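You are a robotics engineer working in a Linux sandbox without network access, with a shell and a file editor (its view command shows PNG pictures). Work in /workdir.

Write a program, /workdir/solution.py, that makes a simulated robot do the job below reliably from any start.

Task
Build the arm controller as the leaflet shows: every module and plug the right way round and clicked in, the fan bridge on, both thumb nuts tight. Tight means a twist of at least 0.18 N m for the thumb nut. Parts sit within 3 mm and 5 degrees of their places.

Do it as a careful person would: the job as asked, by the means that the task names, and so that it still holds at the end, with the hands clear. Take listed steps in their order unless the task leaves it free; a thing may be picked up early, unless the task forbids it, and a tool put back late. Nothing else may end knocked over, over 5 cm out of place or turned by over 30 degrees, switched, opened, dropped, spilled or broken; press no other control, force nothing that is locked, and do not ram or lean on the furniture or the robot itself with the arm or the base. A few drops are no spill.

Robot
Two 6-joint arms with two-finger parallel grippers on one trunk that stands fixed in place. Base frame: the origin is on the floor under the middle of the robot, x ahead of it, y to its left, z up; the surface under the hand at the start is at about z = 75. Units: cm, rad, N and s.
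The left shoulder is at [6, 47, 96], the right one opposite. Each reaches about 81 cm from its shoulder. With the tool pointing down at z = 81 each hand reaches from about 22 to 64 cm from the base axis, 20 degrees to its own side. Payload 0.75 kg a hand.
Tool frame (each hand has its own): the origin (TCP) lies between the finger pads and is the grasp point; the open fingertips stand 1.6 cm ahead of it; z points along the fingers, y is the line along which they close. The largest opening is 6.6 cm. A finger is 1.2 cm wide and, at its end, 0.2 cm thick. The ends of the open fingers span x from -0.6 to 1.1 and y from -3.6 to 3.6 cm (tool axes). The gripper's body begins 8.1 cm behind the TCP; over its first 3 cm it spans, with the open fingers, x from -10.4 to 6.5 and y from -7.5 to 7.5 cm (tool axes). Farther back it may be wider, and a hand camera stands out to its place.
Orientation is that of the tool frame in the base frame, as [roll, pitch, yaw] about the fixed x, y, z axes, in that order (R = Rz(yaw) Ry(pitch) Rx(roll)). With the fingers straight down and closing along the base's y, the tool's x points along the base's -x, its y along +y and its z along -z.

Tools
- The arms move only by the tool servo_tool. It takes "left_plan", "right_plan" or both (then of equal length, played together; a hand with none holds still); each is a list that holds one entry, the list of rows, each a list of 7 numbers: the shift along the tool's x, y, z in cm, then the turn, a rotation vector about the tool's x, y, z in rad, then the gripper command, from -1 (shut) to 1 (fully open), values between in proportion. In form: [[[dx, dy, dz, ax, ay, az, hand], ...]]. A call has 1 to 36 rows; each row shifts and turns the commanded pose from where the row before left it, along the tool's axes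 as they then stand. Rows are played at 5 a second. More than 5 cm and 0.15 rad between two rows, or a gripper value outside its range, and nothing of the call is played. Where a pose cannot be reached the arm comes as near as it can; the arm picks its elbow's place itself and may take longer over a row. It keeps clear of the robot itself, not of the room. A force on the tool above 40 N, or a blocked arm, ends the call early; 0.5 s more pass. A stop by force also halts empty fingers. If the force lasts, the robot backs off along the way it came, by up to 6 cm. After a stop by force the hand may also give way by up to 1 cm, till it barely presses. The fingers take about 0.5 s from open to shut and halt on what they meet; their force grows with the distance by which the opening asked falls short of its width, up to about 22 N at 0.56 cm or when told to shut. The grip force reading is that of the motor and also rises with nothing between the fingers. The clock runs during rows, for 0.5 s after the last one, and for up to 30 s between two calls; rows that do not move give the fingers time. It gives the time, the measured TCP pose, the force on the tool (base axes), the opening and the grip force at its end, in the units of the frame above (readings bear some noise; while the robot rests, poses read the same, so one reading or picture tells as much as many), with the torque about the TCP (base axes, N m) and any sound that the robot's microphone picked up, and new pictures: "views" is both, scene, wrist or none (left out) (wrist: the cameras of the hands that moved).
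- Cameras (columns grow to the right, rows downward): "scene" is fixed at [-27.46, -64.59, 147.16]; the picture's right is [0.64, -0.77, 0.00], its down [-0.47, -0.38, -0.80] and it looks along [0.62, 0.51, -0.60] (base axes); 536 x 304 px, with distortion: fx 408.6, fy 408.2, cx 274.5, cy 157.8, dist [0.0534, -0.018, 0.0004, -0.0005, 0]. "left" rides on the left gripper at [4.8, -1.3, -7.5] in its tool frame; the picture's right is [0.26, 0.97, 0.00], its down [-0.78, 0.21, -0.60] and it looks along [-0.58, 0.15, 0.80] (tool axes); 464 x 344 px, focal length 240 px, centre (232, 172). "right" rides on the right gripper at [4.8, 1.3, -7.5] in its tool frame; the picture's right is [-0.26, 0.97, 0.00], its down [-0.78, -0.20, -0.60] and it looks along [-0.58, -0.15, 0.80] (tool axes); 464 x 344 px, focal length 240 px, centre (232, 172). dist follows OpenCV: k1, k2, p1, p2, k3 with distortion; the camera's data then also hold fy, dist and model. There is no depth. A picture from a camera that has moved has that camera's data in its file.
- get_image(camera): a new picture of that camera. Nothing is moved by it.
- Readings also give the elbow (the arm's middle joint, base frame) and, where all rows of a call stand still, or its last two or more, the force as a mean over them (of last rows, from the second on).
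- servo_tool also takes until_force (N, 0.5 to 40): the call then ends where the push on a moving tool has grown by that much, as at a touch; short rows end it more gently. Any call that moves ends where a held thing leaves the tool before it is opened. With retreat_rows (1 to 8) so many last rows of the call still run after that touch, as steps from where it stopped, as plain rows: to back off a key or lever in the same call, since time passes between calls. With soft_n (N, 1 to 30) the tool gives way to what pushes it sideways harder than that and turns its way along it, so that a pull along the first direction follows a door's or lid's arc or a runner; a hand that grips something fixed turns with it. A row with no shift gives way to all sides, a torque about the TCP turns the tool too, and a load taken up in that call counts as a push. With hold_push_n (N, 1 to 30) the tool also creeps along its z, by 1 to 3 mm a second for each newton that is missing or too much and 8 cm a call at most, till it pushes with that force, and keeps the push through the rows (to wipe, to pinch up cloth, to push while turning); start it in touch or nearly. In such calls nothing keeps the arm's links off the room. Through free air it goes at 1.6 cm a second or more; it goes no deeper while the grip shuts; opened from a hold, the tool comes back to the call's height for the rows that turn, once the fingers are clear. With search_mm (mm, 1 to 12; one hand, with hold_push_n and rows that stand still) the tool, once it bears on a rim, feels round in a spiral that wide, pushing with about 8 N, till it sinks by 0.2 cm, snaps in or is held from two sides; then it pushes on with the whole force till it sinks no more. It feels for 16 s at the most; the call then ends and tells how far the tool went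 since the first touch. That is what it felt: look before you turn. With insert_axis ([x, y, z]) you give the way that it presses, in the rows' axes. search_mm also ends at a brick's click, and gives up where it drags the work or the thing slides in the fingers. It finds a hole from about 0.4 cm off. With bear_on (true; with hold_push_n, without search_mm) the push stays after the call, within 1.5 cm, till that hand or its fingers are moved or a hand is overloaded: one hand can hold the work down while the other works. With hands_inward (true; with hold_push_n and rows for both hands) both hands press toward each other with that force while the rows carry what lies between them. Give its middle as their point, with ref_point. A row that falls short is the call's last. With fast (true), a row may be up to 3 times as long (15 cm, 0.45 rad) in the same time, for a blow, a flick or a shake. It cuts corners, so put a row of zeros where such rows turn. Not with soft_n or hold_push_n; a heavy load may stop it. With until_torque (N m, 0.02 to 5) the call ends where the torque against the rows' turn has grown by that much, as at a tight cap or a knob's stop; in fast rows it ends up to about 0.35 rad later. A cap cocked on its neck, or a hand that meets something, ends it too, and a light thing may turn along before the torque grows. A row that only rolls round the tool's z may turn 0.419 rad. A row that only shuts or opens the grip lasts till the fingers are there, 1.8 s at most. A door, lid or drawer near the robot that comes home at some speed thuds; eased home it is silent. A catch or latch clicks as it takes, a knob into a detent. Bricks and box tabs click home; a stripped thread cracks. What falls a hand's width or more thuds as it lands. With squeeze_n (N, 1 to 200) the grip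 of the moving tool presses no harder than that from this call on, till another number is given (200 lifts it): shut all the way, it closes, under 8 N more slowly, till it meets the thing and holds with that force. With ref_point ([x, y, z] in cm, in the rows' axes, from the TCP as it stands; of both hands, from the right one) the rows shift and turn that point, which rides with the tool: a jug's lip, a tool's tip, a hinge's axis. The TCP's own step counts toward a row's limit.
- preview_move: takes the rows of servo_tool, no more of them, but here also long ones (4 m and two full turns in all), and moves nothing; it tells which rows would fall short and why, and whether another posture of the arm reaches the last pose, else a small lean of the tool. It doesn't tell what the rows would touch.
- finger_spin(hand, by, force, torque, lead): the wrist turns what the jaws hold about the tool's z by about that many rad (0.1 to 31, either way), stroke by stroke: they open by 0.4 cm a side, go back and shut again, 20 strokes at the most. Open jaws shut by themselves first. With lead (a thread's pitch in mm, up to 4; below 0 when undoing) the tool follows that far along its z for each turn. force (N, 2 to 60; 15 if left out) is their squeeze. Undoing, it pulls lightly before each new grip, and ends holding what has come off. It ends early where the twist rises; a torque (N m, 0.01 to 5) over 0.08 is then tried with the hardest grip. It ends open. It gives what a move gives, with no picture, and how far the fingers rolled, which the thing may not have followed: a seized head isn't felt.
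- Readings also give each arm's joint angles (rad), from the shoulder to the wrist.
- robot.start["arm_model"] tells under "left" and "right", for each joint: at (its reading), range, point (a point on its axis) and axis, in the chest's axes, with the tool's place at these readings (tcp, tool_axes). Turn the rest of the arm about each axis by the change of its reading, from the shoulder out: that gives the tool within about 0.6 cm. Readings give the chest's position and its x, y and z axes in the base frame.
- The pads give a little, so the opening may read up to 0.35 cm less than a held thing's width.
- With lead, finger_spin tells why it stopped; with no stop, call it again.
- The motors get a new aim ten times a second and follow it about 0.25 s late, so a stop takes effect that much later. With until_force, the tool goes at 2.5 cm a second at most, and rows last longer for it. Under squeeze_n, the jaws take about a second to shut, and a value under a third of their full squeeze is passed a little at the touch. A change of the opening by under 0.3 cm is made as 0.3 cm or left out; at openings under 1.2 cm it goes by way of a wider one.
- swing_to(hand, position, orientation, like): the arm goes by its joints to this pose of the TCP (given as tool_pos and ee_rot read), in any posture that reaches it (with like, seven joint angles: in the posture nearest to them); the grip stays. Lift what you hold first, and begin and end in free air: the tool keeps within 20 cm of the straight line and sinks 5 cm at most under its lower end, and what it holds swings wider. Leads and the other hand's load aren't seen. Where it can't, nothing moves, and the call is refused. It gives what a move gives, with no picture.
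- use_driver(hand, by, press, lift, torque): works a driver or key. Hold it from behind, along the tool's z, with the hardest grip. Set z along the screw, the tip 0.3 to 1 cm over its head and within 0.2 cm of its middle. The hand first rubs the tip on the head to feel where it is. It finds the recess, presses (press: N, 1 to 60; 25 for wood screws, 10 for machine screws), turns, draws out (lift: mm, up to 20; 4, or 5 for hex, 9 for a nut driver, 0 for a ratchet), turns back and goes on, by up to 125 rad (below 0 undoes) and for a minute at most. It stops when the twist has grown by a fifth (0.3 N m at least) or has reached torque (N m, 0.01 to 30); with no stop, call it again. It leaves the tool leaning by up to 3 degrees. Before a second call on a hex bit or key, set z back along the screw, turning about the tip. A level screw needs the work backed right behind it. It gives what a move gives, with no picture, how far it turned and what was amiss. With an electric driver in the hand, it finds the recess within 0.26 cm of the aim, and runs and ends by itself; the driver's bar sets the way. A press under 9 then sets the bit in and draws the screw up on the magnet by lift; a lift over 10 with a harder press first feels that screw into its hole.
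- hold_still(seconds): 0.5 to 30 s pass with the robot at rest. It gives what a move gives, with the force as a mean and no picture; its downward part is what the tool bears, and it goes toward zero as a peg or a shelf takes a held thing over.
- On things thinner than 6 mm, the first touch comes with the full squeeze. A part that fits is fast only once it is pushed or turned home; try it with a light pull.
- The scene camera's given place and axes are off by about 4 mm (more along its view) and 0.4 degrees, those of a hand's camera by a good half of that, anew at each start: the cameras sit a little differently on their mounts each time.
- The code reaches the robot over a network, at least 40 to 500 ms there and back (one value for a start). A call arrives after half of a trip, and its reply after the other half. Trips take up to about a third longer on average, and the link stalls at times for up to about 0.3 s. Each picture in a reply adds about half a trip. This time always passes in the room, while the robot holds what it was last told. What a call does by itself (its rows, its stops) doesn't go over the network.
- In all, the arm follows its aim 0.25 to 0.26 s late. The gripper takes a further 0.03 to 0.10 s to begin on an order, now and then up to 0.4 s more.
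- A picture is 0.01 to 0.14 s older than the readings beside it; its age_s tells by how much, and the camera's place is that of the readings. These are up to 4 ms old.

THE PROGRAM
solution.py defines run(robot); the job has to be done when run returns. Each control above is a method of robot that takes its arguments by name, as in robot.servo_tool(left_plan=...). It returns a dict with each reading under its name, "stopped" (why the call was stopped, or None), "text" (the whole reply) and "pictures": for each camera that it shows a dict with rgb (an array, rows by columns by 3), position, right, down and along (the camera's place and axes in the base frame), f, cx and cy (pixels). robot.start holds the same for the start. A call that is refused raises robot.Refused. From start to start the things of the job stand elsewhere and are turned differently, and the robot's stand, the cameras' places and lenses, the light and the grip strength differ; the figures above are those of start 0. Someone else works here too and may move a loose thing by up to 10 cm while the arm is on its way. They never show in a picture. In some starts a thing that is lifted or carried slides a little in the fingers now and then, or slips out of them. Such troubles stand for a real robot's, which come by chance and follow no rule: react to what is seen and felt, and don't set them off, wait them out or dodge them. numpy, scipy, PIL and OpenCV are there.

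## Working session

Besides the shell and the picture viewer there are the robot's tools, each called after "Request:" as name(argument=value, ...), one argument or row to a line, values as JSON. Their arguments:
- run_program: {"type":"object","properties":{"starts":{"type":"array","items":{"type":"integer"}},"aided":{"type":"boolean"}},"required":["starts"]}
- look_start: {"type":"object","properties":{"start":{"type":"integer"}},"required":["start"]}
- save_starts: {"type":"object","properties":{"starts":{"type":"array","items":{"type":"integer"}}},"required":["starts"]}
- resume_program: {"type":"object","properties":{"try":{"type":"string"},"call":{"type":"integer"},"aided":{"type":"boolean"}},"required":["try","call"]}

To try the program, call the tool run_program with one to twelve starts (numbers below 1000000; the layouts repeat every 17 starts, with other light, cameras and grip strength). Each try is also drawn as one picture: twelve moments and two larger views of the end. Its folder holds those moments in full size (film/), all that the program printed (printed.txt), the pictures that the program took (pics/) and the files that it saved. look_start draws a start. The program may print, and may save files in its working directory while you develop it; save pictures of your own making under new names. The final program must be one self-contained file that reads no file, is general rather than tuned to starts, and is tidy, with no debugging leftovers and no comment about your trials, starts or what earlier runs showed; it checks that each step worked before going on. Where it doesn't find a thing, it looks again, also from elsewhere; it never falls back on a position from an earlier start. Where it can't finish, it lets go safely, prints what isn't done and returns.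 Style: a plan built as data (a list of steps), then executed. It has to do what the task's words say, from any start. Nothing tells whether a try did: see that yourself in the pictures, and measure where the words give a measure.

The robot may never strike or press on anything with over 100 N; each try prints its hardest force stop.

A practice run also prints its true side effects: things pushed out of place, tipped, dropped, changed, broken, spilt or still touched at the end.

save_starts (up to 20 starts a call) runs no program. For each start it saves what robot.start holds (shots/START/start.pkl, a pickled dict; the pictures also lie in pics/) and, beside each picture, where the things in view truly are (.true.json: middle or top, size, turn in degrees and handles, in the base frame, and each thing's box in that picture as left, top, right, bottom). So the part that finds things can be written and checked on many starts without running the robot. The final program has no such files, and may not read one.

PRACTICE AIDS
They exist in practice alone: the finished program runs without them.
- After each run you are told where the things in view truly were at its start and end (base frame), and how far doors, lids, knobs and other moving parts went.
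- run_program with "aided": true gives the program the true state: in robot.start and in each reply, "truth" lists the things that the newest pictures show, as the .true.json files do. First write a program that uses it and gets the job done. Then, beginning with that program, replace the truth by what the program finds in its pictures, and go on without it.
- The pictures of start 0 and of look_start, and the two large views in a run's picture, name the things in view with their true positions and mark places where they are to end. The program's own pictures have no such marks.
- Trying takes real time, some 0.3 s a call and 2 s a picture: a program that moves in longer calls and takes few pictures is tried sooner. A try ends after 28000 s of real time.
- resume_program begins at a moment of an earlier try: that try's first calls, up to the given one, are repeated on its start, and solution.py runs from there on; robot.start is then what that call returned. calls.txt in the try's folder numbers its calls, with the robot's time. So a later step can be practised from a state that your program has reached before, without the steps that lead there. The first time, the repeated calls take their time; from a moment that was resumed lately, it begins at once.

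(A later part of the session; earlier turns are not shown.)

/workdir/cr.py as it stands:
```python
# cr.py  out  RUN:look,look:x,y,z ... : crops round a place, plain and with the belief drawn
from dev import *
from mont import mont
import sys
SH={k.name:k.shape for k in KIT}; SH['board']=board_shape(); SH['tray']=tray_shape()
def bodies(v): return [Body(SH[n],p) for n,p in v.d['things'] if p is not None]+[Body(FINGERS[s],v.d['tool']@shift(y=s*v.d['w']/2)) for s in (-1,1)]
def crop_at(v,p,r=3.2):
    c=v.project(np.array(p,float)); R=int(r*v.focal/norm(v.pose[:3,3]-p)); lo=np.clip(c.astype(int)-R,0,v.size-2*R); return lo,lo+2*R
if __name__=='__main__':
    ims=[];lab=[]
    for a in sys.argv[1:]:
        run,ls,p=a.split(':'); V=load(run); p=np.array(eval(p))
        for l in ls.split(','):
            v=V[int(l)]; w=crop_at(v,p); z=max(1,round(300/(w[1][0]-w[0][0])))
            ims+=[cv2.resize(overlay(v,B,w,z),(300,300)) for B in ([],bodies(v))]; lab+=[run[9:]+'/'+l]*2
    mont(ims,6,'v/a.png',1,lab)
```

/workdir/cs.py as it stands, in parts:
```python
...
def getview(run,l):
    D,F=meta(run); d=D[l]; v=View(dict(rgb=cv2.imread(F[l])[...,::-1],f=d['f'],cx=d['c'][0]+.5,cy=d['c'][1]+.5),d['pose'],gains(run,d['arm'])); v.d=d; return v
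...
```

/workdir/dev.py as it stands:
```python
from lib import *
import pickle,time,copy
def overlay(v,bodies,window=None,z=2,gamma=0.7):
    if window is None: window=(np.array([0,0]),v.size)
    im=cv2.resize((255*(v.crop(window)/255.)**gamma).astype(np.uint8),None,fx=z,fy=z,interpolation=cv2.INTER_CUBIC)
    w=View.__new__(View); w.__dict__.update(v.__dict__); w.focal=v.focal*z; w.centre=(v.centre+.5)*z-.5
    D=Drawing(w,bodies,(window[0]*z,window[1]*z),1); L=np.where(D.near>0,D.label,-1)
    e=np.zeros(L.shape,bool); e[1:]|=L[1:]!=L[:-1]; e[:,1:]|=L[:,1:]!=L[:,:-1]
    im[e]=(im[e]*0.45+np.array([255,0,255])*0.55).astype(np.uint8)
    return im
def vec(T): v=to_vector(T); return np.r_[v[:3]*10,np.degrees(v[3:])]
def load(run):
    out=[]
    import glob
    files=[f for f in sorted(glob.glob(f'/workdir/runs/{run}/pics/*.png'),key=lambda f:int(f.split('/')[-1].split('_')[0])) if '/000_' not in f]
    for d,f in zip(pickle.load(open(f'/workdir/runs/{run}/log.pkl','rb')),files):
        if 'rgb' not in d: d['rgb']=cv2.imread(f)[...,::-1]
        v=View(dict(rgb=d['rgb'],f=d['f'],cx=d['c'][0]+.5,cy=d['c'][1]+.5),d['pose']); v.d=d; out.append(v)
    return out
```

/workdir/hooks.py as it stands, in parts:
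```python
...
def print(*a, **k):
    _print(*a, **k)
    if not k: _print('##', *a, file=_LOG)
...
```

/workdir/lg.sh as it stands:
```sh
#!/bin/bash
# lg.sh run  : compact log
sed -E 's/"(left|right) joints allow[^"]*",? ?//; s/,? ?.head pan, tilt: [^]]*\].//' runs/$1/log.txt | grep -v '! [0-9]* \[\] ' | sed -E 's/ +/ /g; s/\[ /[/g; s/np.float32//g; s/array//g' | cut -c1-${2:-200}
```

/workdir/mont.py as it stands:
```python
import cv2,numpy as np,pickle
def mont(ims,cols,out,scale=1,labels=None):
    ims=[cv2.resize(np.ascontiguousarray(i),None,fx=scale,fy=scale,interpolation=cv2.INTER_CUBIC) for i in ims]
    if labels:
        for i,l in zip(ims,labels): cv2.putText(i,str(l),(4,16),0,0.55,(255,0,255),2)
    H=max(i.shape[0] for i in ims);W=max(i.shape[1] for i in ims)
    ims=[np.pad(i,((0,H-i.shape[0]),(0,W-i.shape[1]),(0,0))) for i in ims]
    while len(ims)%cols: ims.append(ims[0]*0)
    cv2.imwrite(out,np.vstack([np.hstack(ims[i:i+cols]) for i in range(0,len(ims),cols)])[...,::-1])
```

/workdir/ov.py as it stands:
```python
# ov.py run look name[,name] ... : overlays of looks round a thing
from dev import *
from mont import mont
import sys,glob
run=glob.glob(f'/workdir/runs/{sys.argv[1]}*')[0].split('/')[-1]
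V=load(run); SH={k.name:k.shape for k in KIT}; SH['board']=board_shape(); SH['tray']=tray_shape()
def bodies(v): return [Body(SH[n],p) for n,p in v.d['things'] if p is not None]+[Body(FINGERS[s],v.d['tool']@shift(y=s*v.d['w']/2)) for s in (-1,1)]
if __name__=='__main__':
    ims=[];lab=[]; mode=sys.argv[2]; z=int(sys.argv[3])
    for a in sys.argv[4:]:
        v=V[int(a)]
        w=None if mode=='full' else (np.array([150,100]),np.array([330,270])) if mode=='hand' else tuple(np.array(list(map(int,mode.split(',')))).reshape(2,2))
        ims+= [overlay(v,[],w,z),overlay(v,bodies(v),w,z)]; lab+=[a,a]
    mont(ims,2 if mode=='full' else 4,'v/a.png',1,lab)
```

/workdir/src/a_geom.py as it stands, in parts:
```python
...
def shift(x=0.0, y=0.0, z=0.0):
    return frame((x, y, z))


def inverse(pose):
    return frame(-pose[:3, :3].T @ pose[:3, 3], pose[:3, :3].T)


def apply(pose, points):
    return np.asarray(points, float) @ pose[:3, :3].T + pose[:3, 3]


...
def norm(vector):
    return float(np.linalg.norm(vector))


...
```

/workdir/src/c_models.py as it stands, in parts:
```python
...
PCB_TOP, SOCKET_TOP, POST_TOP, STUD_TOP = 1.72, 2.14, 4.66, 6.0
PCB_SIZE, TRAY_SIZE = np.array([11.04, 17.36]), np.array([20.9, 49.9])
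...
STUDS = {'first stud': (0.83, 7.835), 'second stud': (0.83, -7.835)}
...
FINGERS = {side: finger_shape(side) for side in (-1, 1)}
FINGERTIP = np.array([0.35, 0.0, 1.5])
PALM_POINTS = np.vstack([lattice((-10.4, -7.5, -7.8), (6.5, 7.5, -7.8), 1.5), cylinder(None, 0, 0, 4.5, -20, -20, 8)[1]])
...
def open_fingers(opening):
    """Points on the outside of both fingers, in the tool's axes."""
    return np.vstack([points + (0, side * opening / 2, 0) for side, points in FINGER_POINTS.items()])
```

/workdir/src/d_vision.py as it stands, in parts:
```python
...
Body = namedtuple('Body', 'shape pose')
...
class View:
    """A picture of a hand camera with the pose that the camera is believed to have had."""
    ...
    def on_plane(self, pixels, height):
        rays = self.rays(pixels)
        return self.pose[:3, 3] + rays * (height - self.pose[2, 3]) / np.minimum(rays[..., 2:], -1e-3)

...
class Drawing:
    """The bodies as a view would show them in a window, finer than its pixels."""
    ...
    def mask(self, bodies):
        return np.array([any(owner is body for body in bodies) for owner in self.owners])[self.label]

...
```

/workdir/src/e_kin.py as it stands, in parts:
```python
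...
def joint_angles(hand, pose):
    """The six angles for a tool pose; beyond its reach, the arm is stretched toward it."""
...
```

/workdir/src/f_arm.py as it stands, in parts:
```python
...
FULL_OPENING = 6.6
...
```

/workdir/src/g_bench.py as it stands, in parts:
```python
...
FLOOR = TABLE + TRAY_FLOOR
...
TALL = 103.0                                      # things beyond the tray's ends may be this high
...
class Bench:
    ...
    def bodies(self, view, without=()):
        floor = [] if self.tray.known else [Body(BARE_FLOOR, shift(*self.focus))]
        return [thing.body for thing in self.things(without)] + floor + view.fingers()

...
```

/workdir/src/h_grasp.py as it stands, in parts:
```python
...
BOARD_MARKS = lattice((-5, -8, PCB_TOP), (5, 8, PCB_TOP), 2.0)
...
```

```bash
cd /workdir && export OMP_NUM_THREADS=1; cat > t18.py <<'E'
from cs import *
import glob
for run in sorted(glob.glob('runs/029*')+glob.glob('runs/03*')) if len(sys.argv)<2 else sorted(glob.glob('runs/'+sys.argv[1]+'*')):
    try: D=pickle.load(open(run+'/log.pkl','rb'))
    except Exception: continue
    for si,st in enumerate(STUDS.values()):
        out=[]
        for l,d in enumerate(D):
            p=apply(inverse(d['board'])@d['tool'],(0,0,1.5))
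            if 3.3<d['w']<3.9 and norm(p[:2]-st)<5 and p[2]<6.6 and abs(joint_angles(d['arm'],d['tool'])[5]+2.7)<.3:
                out.append('%.2f/%.1f'%(p[2],norm(p[:2]-st))); q=joint_angles(d['arm'],d['tool']); a=d['arm']
        if out: print(run[5:],si,a[0],'q2 %.2f'%q[2],*out)
E
python3 t18.py
```

```text
029_start0 0 l q2 1.49 5.52/0.3 5.95/0.2 5.93/0.1 5.52/0.2 5.81/0.1 6.21/0.3 5.44/0.1 5.49/0.3 5.41/0.0 5.49/0.5
029_start0 1 r q2 1.10 5.59/0.1 5.48/0.3 5.43/0.2 6.22/0.2 5.93/0.0 5.80/0.0 5.87/0.1 5.47/0.1 5.34/0.2
029_start1 0 l q2 1.50 5.76/0.1 6.02/0.2 5.94/0.3 6.05/0.2 6.42/0.3 5.71/0.1 5.98/0.2 5.47/0.1
029_start1 1 l q2 0.72 5.89/0.1 5.35/0.3 5.63/0.1 5.34/0.2 5.52/0.1 5.88/0.1 5.80/0.1 5.68/0.2
029_start12 0 l q2 1.37 5.92/0.2 5.99/0.2 5.76/0.1 6.16/0.1 6.03/0.2 6.15/0.4 5.45/0.1 5.82/0.1
029_start12 1 r q2 0.71 5.63/0.1 5.57/0.5 6.06/0.1 5.77/0.1 5.62/0.1 5.13/0.2 5.35/0.1 5.17/0.1
029_start13 0 l q2 1.89 5.80/0.2 5.88/0.1 5.76/0.2 5.95/0.2 5.54/0.2 6.18/0.2 5.48/0.1 5.57/0.2 5.55/0.1
029_start13 1 r q2 0.95 5.85/0.1 5.90/0.3 5.49/0.3 6.33/0.4 6.16/0.1 6.13/0.3 5.62/0.2 5.50/0.1
029_start3 0 l q2 1.71 5.69/0.1 5.80/0.2 6.02/0.0 5.86/0.1 5.81/0.1 5.79/0.1 5.85/0.1 5.58/0.1
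029_start3 1 r q2 1.22 5.73/0.2 5.99/0.1 5.78/0.1 5.90/0.1 5.96/0.3 5.62/0.2 5.80/0.0 5.80/0.0 5.77/0.0 5.73/0.0 5.74/0.1 5.49/0.1
029_start5 0 l q2 1.98 5.90/0.1 6.12/0.2 5.82/0.1 6.00/0.2 6.16/0.2 5.90/0.2 5.58/0.1 5.54/0.0 5.54/0.1
029_start5 1 r q2 1.13 5.67/0.1 6.09/0.0 5.83/0.1 6.04/0.1 5.26/0.1 6.52/0.3 5.53/0.2 5.77/0.1 5.49/0.2
029_start6 0 l q2 2.08 5.85/0.2 6.06/0.2 5.73/0.1 5.73/0.1 6.03/0.1 5.80/0.1 5.56/0.1 5.52/0.2
029_start6 1 l q2 1.63 5.99/0.1 5.86/0.2 5.73/0.1 6.03/0.1 6.09/0.1 5.61/0.1 5.91/0.1 5.73/0.1
029_start7 0 l q2 2.03 5.85/0.1 6.06/0.2 5.90/0.1 5.82/0.2 5.96/0.1 5.69/0.1 5.59/0.1 5.58/0.3
029_start7 1 l q2 1.47 6.00/0.1 5.78/0.1 6.14/0.2 6.05/0.3 5.58/0.0 5.56/0.2 6.46/0.2 5.77/0.0 5.74/0.0
029_start8 0 l q2 1.72 5.72/0.2 6.02/0.1 5.60/0.2 5.74/0.0 5.99/0.1 5.77/0.1 5.46/0.1 5.49/0.1
029_start8 1 r q2 0.59 6.17/0.1 5.87/0.0 5.84/0.1 5.53/0.1 5.23/0.5 5.76/0.2 5.62/0.2 5.81/0.3 5.40/0.3
029_start9 0 l q2 1.87 5.59/0.0 5.97/0.1 6.01/0.1 5.72/0.0 5.93/0.1 5.98/0.1 5.51/0.1 5.78/0.1
029_start9 1 r q2 0.89 5.79/0.1 5.73/0.1 6.06/0.1 5.51/0.1 5.85/0.1 5.74/0.1 5.33/0.2 5.32/0.1
031_start15 0 l q2 1.71 5.68/0.1 5.97/0.1 5.69/0.1 5.72/0.2 5.94/0.2 6.10/0.2 5.56/0.1 5.77/0.0
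031_start15 1 r q2 0.66 5.62/0.1 6.14/0.1 5.84/0.1 5.18/0.1 5.81/0.0 5.93/0.2 5.19/0.2 5.78/0.1
031_start20 0 l q2 1.68 5.89/0.2 5.87/0.1 5.74/0.1 5.66/0.1 6.22/0.2 5.63/0.1 5.84/0.1 5.56/0.2
031_start20 1 r q2 1.22 5.81/0.1 5.99/0.2 5.71/0.1 5.77/0.1 5.63/0.1 5.61/0.1 5.96/0.1 5.84/0.3
031_start26 0 l q2 1.84 5.71/0.2 5.97/0.1 5.79/0.1 6.13/0.2 5.51/0.2 5.64/0.2 5.79/0.2 5.56/0.2
031_start26 1 r q2 0.86 5.79/0.1 5.84/0.1 5.56/0.2 5.51/0.2 6.52/0.3 5.62/0.2 5.96/0.1 5.26/0.0
032_start21 0 l q2 1.52 5.43/0.2 5.53/0.3 5.73/0.3 5.76/0.2 5.39/0.2 5.74/0.3 5.50/0.3 5.48/0.1
032_start21 1 l q2 0.71 5.27/3.7
032_start25 0 l q2 1.70 5.81/0.2 6.01/0.1 5.71/0.2 5.99/0.4 6.02/0.3 6.19/0.1 5.65/0.1 5.60/0.1
032_start25 1 l q2 1.05 5.48/0.0 5.61/0.1 5.97/0.3 6.46/0.3 5.50/0.2 5.34/0.1 6.06/0.1 5.52/0.3
032_start27 0 l q2 2.16 5.63/0.1 5.92/0.1 5.84/0.1 5.97/0.1 5.74/0.1 5.90/0.1 5.59/0.1 5.55/0.1
032_start27 1 l q2 1.68 6.06/0.2 5.69/0.2 5.97/0.0 5.76/0.0 5.99/0.1 6.08/0.0 5.46/0.2 5.70/0.1
032_start28 0 l q2 1.70 5.42/0.2 5.82/0.0 6.04/0.2 6.03/0.1 5.63/0.2 5.81/0.1 5.75/0.1 5.61/0.1
032_start28 1 l q2 0.99 5.80/0.1 5.66/0.3 5.59/0.2 5.50/0.2 6.05/0.0 5.40/0.1 5.95/0.2 5.39/0.0
032_start29 0 l q2 1.34 5.82/0.1 5.72/0.2 5.57/0.2 5.82/0.2 5.55/0.3 5.56/0.2 5.49/0.0 5.45/0.1
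032_start29 1 r q2 0.66 5.44/0.2 5.99/0.2 6.15/0.1 5.19/0.2 5.91/0.2 5.49/0.3 5.36/0.1 5.96/0.1
032_start31 0 l q2 2.18 5.55/0.2 5.83/0.2 5.79/0.2 5.69/0.2 5.77/0.4 5.84/0.4 5.65/0.2 5.80/0.1
032_start31 1 l q2 1.68 6.03/0.2 6.20/0.3 6.29/0.2 5.74/0.2 6.11/0.1 5.81/0.1 6.08/0.1 5.71/0.2
```

```bash
cd /workdir && export OMP_NUM_THREADS=1; python3 - <<'E'
import json,glob,numpy as np
for s in range(17):
    T={}
    for f in glob.glob(f'shots/{s}/pics/*.true.json')+glob.glob(f'shots/{s}/*.true.json'):
        j=json.load(open(f)); j=j if isinstance(j,list) else j.get('things',j)
        for t in j: T[t['name']]=t
    if s==0: print(list(T)); print(T['controller leaflet'])
    L=T.get('controller leaflet'); tr=[t for n,t in T.items() if 'tray' in n]
    print(s, L and {k:L[k] for k in L if k not in('name','box')}, [(t.get('middle'),t.get('size')) for t in tr][:1])
E
cat > t19.py <<'E'
from cs import *
import glob,re
rows=[]
for run in sorted(glob.glob('runs/029*')+glob.glob('runs/032*')):
    try: D=pickle.load(open(run+'/log.pkl','rb'))
    except Exception: continue
    A={}
    for m in re.finditer(r'look (\d+) \w+ board ([-\d.]+)',open(run+'/log.txt').read()): A[int(m.group(1))]=float(m.group(2))
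    for l,d in enumerate(D):
        if l<8 or l not in A or (A[l]>0.6 and l%7): continue
        v=View(dict(rgb=np.zeros((344,464,3),np.uint8),f=d['f'],cx=d['c'][0]+.5,cy=d['c'][1]+.5),d['pose'])
        B=[Body(SH[n],p) for n,p in d['things'] if p is not None and n!='tray']+[Body(FINGERS[s],d['tool']@shift(y=s*d['w']/2)) for s in (-1,1)]
        own=[b for b in B if b.shape is SH['board']]
        dr=Drawing(v,B,(np.zeros(2,int),v.size),1)
        rows.append((run[5:],l,A[l],dr.mask(own).mean()))
pickle.dump(rows,open('r19.pkl','wb'))
for r in sorted(rows,key=lambda r:-r[3]):
    if r[2]<0.5 and r[3]>0.004 and not (r[0]=='032_start21' and r[1]>108): print(*r[:3],'%.3f'%r[3],end='; ')
print(); print(np.percentile([r[3] for r in rows if r[2]>.6],[1,10,25,50,75,90]))
E
python3 t19.py
```

```text
['fan bridge', 'processor module', 'regulator module', 'relay', 'driver module', 'terminal plug', 'thumb nut', 'controller board', 'antistatic work tray', 'barrel power plug', 'motor power cord', 'barrel power jack']
032_start28 100 0.47 0.160; 032_start28 32 0.36 0.135; 032_start21 34 0.39 0.122; 029_start5 48 0.42 0.119; 032_start28 92 0.47 0.115; 032_start21 35 0.23 0.114; 029_start1 20 0.44 0.110; 032_start31 19 0.49 0.109; 032_start25 48 0.47 0.107; 032_start29 57 0.44 0.104; 032_start21 25 0.48 0.094; 029_start1 68 0.46 0.088; 029_start5 39 0.36 0.085; 032_start21 108 0.35 0.083; 032_start21 88 0.37 0.082; 032_start21 24 0.41 0.081; 032_start21 18 0.43 0.081; 029_start1 84 0.42 0.080; 032_start28 87 0.49 0.080; 032_start25 60 0.45 0.072; 032_start27 64 0.42 0.071; 032_start25 26 0.32 0.070; 029_start7 72 0.42 0.069; 032_start21 107 0.13 0.067; 029_start13 72 0.36 0.066; 032_start31 123 0.41 0.066; 029_start3 66 0.43 0.065; 032_start31 163 0.43 0.065; 029_start5 38 0.47 0.064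; 032_start18 91 0.44 0.064; 032_start31 64 0.36 0.062; 032_start25 49 0.42 0.057; 029_start3 68 0.47 0.055; 029_start7 70 0.41 0.055; 029_start5 103 0.23 0.054; 029_start0 74 0.33 0.053; 029_start1 66 0.49 0.053; 032_start18 90 0.4 0.053; 032_start28 95 0.45 0.051; 029_start5 102 0.43 0.050; 029_start3 57 0.3 0.049; 032_start25 55 0.45 0.048; 029_start1 17 0.49 0.047; 029_start0 73 0.05 0.045; 032_start31 139 -0.16 0.044; 032_start31 63 0.4 0.043; 032_start21 19 0.37 0.042; 029_start13 26 0.49 0.041; 032_start21 87 0.48 0.040; 032_start28 86 0.29 0.039; 029_start6 53 0.37 0.039; 032_start27 72 0.22 0.038; 029_start13 78 0.31 0.038; 029_start7 48 0.33 0.036; 029_start7 49 0.2 0.036; 029_start8 56 0.23 0.036; 029_start3 58 0.3 0.036; 032_start31 138 0.31 0.035; 032_start27 71 0.3 0.034; 029_start6 52 0.35 0.034; 032_start29 16 0.44 0.034; 029_start13 77 0.29 0.033; 029_start8 55 0.34 0.031; 032_start18 22 0.34 0.028; 029_start9 68 0.18 0.027; 029_start9 67 0.19 0.026; 032_start19 15 0.47 0.023; 032_start25 31 0.42 0.023; 032_start31 68 0.19 0.023; 032_start25 19 0.45 0.022; 032_start28 19 0.27 0.020; 029_start5 58 0.49 0.018; 029_start8 13 0.31 0.016; 029_start6 58 0.49 0.016; 032_start28 97 0.47 0.016; 029_start9 22 0.09 0.016; 032_start31 134 0.39 0.015; 029_start7 55 0.48 0.012; 029_start13 24 0.08 0.011; 029_start5 28 0.47 0.011; 029_start6 57 0.43 0.010; 029_start9 61 0.14 0.010; 032_start29 25 0.49 0.009; 032_start18 120 0.21 0.008; 032_start25 61 0.25 0.007; 032_start31 132 0.24 0.007; 029_start12 26 0.33 0.005; 029_start13 53 0.1 0.005; 032_start31 120 0.24 0.005; 
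[0.01 0.03 0.05 0.08 0.14 0.21]Traceback (most recent call last):
  File "<stdin>", line 7, in <module>
KeyError: 'controller leaflet'
```

```bash
cd /workdir && export OMP_NUM_THREADS=1; python3 - <<'E'
from cs import *
import glob,re
ims=[];lab=[]
for run,l in [('032_start21',35),('029_start5',103),('029_start0',73),('032_start31',139),('032_start28',32),('029_start5',39)]:
    v=getview(run,l); ims.append(overlay(v,bodies(v),None,1)); lab.append(f'{run} {l}')
mont(ims,2,'v/a.png',1,lab)
for key in ('inspect','in hand'):
    R=[]
    for run in sorted(glob.glob('runs/029*')+glob.glob('runs/03[12]*')):
        for m in re.finditer(r'look (\d+) \w+ board ([-\d.]+)[^\n]*\n +'+key+r' ([a-z ]*)[^\n]*\n([^\n]*)',open(run+'/log.txt').read()): R.append((float(m.group(2)),run[5:],m.group(1),m.group(3)))
    print(key,len(R),sorted(R)[:14])
E
python3 - <<'E'
import json,glob
for s in range(17):
    for f in glob.glob(f'/workdir/shots/{s}/pics/*.true.json')+glob.glob(f'/workdir/shots/{s}/*.true.json'):
        j=json.load(open(f)); j=j if isinstance(j,list) else j.get('things',j)
        L=[t for t in j if 'leaflet' in t['name']]; B=[t for t in j if 'work tray' in t['name']]
        if L: print(s,{k:v for k,v in L[0].items() if k not in('name','box')}, B and B[0].get('middle')); break
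E
```

```text
inspect 566 [(0.57, '029_start5', '104', 'thumb nut '), (0.59, '029_start13', '119', 'thumb nut '), (0.59, '029_start13', '120', 'thumb nut '), (0.59, '029_start9', '95', 'thumb nut '), (0.59, '032_start28', '101', 'terminal plug '), (0.6, '029_start13', '107', 'thumb nut '), (0.6, '029_start3', '90', 'thumb nut '), (0.6, '032_start29', '80', 'terminal plug '), (0.61, '029_start13', '117', 'thumb nut '), (0.61, '029_start13', '118', 'thumb nut '), (0.61, '029_start5', '100', 'thumb nut '), (0.61, '029_start5', '88', 'thumb nut '), (0.61, '029_start6', '77', 'thumb nut '), (0.61, '029_start6', '79', 'thumb nut ')]
in hand 479 [(0.0, '029_start0', '22', ''), (0.0, '029_start3', '22', ''), (0.0, '031_start16', '180', ''), (0.0, '031_start20', '22', ''), (0.0, '031_start22', '101', ''), (0.0, '031_start22', '106', ''), (0.0, '031_start22', '111', ''), (0.0, '031_start22', '116', ''), (0.0, '031_start22', '121', ''), (0.0, '031_start22', '126', ''), (0.0, '031_start22', '131', ''), (0.0, '031_start22', '136', ''), (0.0, '031_start22', '141', ''), (0.0, '031_start22', '146', '')]
2 {'centre': [42.1, -44.3, 88.3], 'size': [42.0, 19.3, 26.5], 'yaw': -101.0, 'tilt': 0, 'foot_top_z': [75.0, 101.5]} None
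3 {'centre': [43.9, -44.9, 88.3], 'size': [42.0, 19.3, 26.5], 'yaw': -99.0, 'tilt': 0, 'foot_top_z': [75.0, 101.5]} None
4 {'centre': [50.2, -40.6, 88.3], 'size': [42.0, 19.3, 26.5], 'yaw': -97.0, 'tilt': 0, 'foot_top_z': [75.0, 101.5]} None
6 {'centre': [39.5, -29.5, 88.3], 'size': [42.0, 19.3, 26.5], 'yaw': -101.0, 'tilt': 0, 'foot_top_z': [75.0, 101.5]} None
7 {'centre': [43.4, -34.2, 88.3], 'size': [42.0, 19.3, 26.5], 'yaw': -102.0, 'tilt': 0, 'foot_top_z': [75.0, 101.5]} None
8 {'centre': [45.5, -40.5, 88.3], 'size': [42.0, 19.3, 26.5], 'yaw': -97.0, 'tilt': 0, 'foot_top_z': [75.0, 101.5]} None
9 {'centre': [43.4, -39.2, 88.3], 'size': [42.0, 19.3, 26.5], 'yaw': -102.0, 'tilt': 0, 'foot_top_z': [75.0, 101.5]} None
10 {'centre': [43.5, -29.2, 88.3], 'size': [42.0, 19.3, 26.5], 'yaw': -102.0, 'tilt': 0, 'foot_top_z': [75.0, 101.5]} None
11 {'centre': [48.5, -39.2, 88.3], 'size': [42.0, 19.3, 26.5], 'yaw': -102.0, 'tilt': 0, 'foot_top_z': [75.0, 101.5]} None
14 {'centre': [43.4, -29.2, 88.3], 'size': [42.0, 19.3, 26.5], 'yaw': -102.0, 'tilt': 0, 'foot_top_z': [75.0, 101.5]} None
15 {'centre': [48.4, -39.2, 88.3], 'size': [42.0, 19.3, 26.5], 'yaw': -102.0, 'tilt': 0, 'foot_top_z': [75.0, 101.5]} None
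16 {'centre': [53.4, -44.2, 88.3], 'size': [42.0, 19.3, 26.5], 'yaw': -102.0, 'tilt': 0, 'foot_top_z': [75.0, 101.5]} None
```

View /workdir/v/a.png

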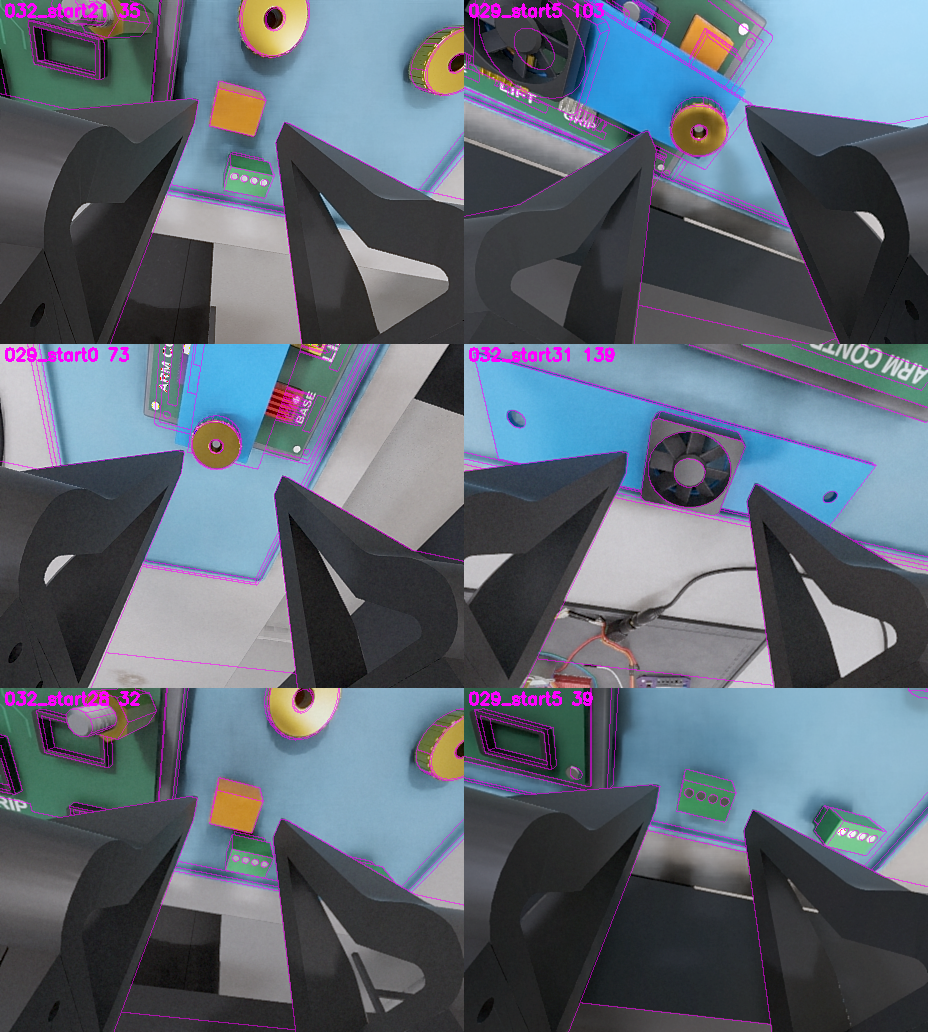

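```bash
cd /workdir && export OMP_NUM_THREADS=1; ./lg.sh 029_start0 150 | grep -B8 -A8 "look 73 " ; ./lg.sh 029_start5 150 | grep -B10 -A6 "look 103 "; python3 ov.py 029_start0 full 1 72 73 74
```

```text
 roll -2.11 -> -2.10 T 0.340 F [-1.2 -0.7 0.6] w 2.46 moved [-0.4 -0.2 0.1]
 roll -2.07 -> -2.03 T 0.240 F [1.7 -2.7 -0.1] w 2.46 moved [-0.1 -0.4 -0.1]
 roll -2.02 -> -1.98 T 0.280 F [-1.7 -1.1 -0.8] w 2.46 moved [-0.2 -0.2 0.1]
 roll -1.97 -> -1.93 T 0.230 F [0.3 -2.1 1.1] w 2.46 moved [-0.2 -0.3 -0. ]
 wring 0.242
 ! 739 ['stopped in row 13 (left hand): the held thing left the tool; the commanded pose is now the measured one'] F [-2.2 2.1 3. ] T 0.0
## setback: the thumb nut slipped out of the fingers
pick thumb nut left across [-1. 0. 0.] tilt 0.00 at [38.34 12.67 80.53] call 742
 look 73 left board 0.05 [0.4 -0.4 -0.5 0. 0.1 -0.1] sd [0.3 0.2 0.3]
 follow thumb nut 0.71 1.00 [7.3 -2. 0.1 0. 0. -1.4]
 look 74 left board 0.33 [0.1 -0.1 -0.6 0. 0.1 -0.1] sd [0.2 0.1 0.2]
 follow thumb nut 0.72 1.00 [-0. 0.1 0.1 -0. -0. -1.8]
 ease 7 steps, left 0.02 [-1.1 0.7] F [-2.9 3.1 0.7]
 holds w 2.49 [-0. -0.6 -0.2 -0.2 0. 0. ]
 press 2 steps NO CLICK F [1.28 -1.2 10.45] moved [0.1 -0. -0.2]
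 ! 757 ['stopped in row 3 (left hand): the torque grew by the amount asked; the commanded pose is now the measured one'] F [-0.1 -0.2 -0.1] T -0.18
 roll -2.30 -> -2.06 T -0.180 F [-0.1 -0.2 -0.1] w 2.43 moved [0.3 0.5 -1.7]
 roll -2.12 -> -2.08 T 0.300 F [-0.7 -2.2 0. ] w 2.45 moved [-0.1 -0.1 0. ]
 roll -2.07 -> -2.04 T 0.300 F [1.6 1.3 0.7] w 2.45 moved [0.3 -0.1 0.1]
 roll -2.02 -> -1.99 T 0.310 F [0.4 -2.2 0.5] w 2.45 moved [0.3 -0.1 0. ]
 roll -1.97 -> -1.94 T 0.260 F [1.5 0.1 3.3] w 2.47 moved [0.3 -0.1 -0.1]
 wring 0.220
 ! 1170 ['stopped in row 14 (right hand): the held thing left the tool; the commanded pose is now the measured one'] F [0.5 0.6 3.2] T -0.01
## setback: the thumb nut slipped out of the fingers
pick thumb nut right across [0.7 -0.7 0. ] tilt 0.00 at [27.8 1.58 80.6 ] call 1173
 look 102 right board 0.43 [2.8 2.8 -1. 0.5 0.2 -0.4] sd [0.2 0.1 0.2]
 follow thumb nut 0.68 1.00 [3.9 6.4 -0.1 -0. -0. 0.2]
 look 103 right board 0.23 [1.1 0. -0.6 -0.2 0.2 0.4] sd [0.1 0.1 0.1]
 follow thumb nut 0.60 1.00 [-0.4 0.2 0. 0. -0. 0.9]
 ease 8 steps, left 0.03 [-1.5 -0.2] F [-3. -5.7 0.2]
 holds w 2.47 [0.8 0.8 -0.3 -0.1 0.1 0. ]
 press 2 steps NO CLICK F [1.83 4.37 13.39] moved [-0.1 0. -0.3]
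 ! 1189 ['stopped in row 3 (right hand): the torque grew by the amount asked; the commanded pose is now the measured one'] F [0.6 4.4 1.7] T -0.15
 roll -2.75 -> -2.62 T -0.150 F [0.6 4.4 1.7] w 2.45 moved [-0.5 -0.3 -1.6]
```

View /workdir/v/a.png

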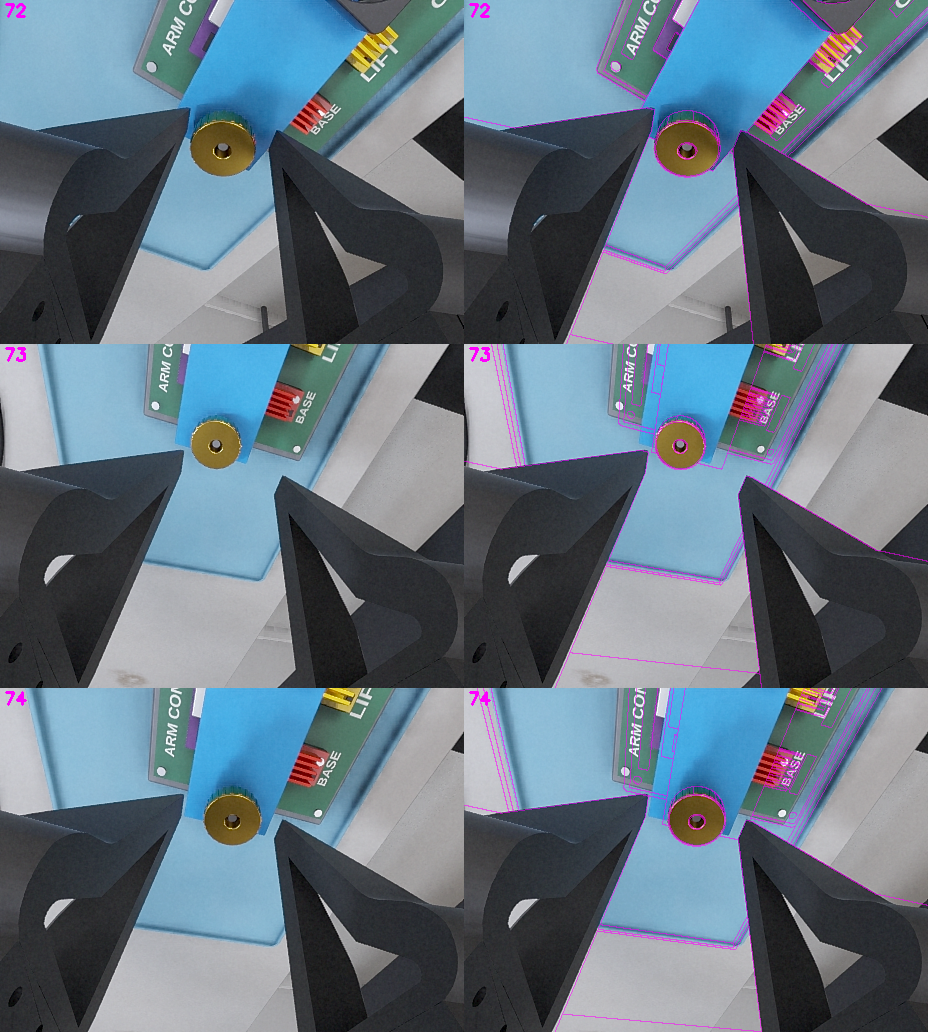

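```bash
cd /workdir && export OMP_NUM_THREADS=1; cat > t19.py <<'E'
from cs import *
import glob,re
rows=[]
for run in sorted(glob.glob('runs/029*')+glob.glob('runs/03[12]*')):
    try: D=pickle.load(open(run+'/log.pkl','rb'))
    except Exception: continue
    A={}
    for m in re.finditer(r'look (\d+) \w+ board ([-\d.]+)',open(run+'/log.txt').read()): A[int(m.group(1))]=float(m.group(2))
    for l,d in enumerate(D):
        if l<8 or l not in A: continue
        v=View(dict(rgb=np.zeros((8,8,3),np.uint8),f=d['f'],cx=d['c'][0]+.5,cy=d['c'][1]+.5),d['pose'])
        x,y,z=apply(inverse(d['pose'])@d['board'],BOARD_MARKS).T
        n=((np.abs(x)<.9*z)&(y>-.7*z)&(y<-.2*z)).sum()
        s=np.abs(apply(inverse(d['board']),v.on_plane((232,100),FLOOR+PCB_TOP))[:2])-PCB_SIZE/2
        t=np.abs(apply(inverse(d['board'])@d['tool'],FINGERTIP)[:2])-PCB_SIZE/2
        rows.append((run[5:],l,A[l],n,round(s.max(),1),round(t.max(),1)))
for r in sorted(rows,key=lambda r:-r[3]):
    if r[2]<0.55 and (r[3]>=9 or min(r[4:])<1) and not (r[0]=='032_start21' and r[1]>114): print(*r,end='; ')
print(len(rows), sum(r[3]>=12 for r in rows), sum(min(r[4:])<0 for r in rows))
E
python3 t19.py
```

```text
032_start21 112 0.41 32 -3.8 -3.3; 032_start21 108 0.35 28 -1.2 -1.4; 029_start5 102 0.43 27 -0.4 -1.2; 031_start17 64 0.5 27 -0.4 -1.6; 029_start5 103 0.23 25 -1.4 -1.8; 032_start21 113 0.44 25 -3.5 -3.4; 031_start17 40 0.54 24 -0.4 -1.8; 032_start21 111 0.21 24 -4.5 -4.3; 031_start17 50 0.51 23 -1.7 -2.7; 031_start17 46 0.47 21 6.8 6.5; 032_start21 114 0.37 21 -0.8 -0.7; 029_start0 74 0.33 19 -0.9 -1.5; 029_start0 73 0.05 18 0.3 -1.2; 032_start21 109 0.37 15 -2.0 1.0; 032_start28 99 0.51 14 -1.4 -1.2; 032_start28 100 0.47 12 -1.4 -1.2; 031_start17 86 0.51 11 3.0 2.3; 031_start17 91 0.47 11 3.1 2.4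; 031_start17 101 0.48 11 3.2 2.4; 032_start21 34 0.39 11 3.2 3.4; 032_start28 31 0.53 11 3.2 3.4; 032_start21 107 0.13 10 -1.8 -1.8; 032_start21 25 0.48 9 3.9 3.5; 032_start25 48 0.47 9 3.4 3.2; 032_start31 19 0.49 9 0.1 1.4; 032_start21 110 0.06 4 0.7 2.0; 032_start25 55 0.45 4 2.3 0.9; 3705 1871 1614
```

```bash
cd /workdir && export OMP_NUM_THREADS=1; cat > t20.py <<'E'
from cs import *
import glob,re
pts=np.vstack([PALM_POINTS, open_fingers(FULL_OPENING)])
for run in sorted(glob.glob('runs/029*')+glob.glob('runs/03[12]*')):
    try: D=pickle.load(open(run+'/log.pkl','rb'))
    except Exception: continue
    out=[]; tray=[d['things'][0][1] for d in D if d['things'][0][1] is not None]
    if not tray: continue
    for l,d in enumerate(D):
        P=apply(d['tool'],pts); b=np.abs(apply(inverse(tray[0]),P)[:,1])-TRAY_SIZE[1]/2
        if b.max()>2 and d['w']>6.4: out.append('%d%s:%.0f/%.0f%s z%.0f'%(l,d['arm'][0],b.max(),(b*(P[:,2]<TALL)).max(),'-+'[int(P[b.argmax(),1]>tray[0][1,3])],d['tool'][2,3]))
    if out: print(run[5:],*out[:10])
E
python3 t20.py
```

```text
029_start9 25r:3/1- z100
031_start14 58l:6/1- z100 68l:5/-0- z107 72l:3/-0- z108 76l:5/-0- z108 80l:3/0- z102 82l:3/-0- z107 84l:3/-0- z99 92l:6/2- z100 102l:5/2- z104 104l:4/4+ z95
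031_start16 207l:4/1+ z97 216r:4/1- z96 244l:4/1+ z102 247l:3/-0+ z97 262l:4/1+ z97 271r:4/1- z96 276r:5/2- z103 301l:3/1+ z102 304l:2/-0+ z95 319l:4/1+ z97
031_start17 71r:4/-0- z104 74r:15/0- z105 75r:25/0- z107 77r:2/2- z90
032_start18 145l:4/0+ z97 149r:5/1- z96 162l:4/0+ z97 166r:4/1- z96 179l:4/0+ z97 183r:4/1- z96
032_start19 83r:2/2- z92 91l:4/0+ z97 95r:5/1- z96 114l:4/0+ z96 118r:4/1- z96 137l:3/-0+ z96 141r:5/1- z96
032_start27 63l:5/-0- z106
032_start30 66l:3/3+ z93 67l:9/1+ z97 68l:10/2+ z100 74l:6/2+ z97 77r:5/-0- z103 78r:5/5- z95 79r:11/-0- z106 80r:6/-0- z104 81r:5/-0- z100 82r:10/-0- z105
032_start31 66l:4/2- z103 67l:3/-0- z106 78l:4/4- z94 83l:3/-0- z100 89l:4/3- z95 101l:2/2- z83 107l:2/2- z85 113l:4/4- z94 118l:3/1- z99 119l:4/1- z98
```

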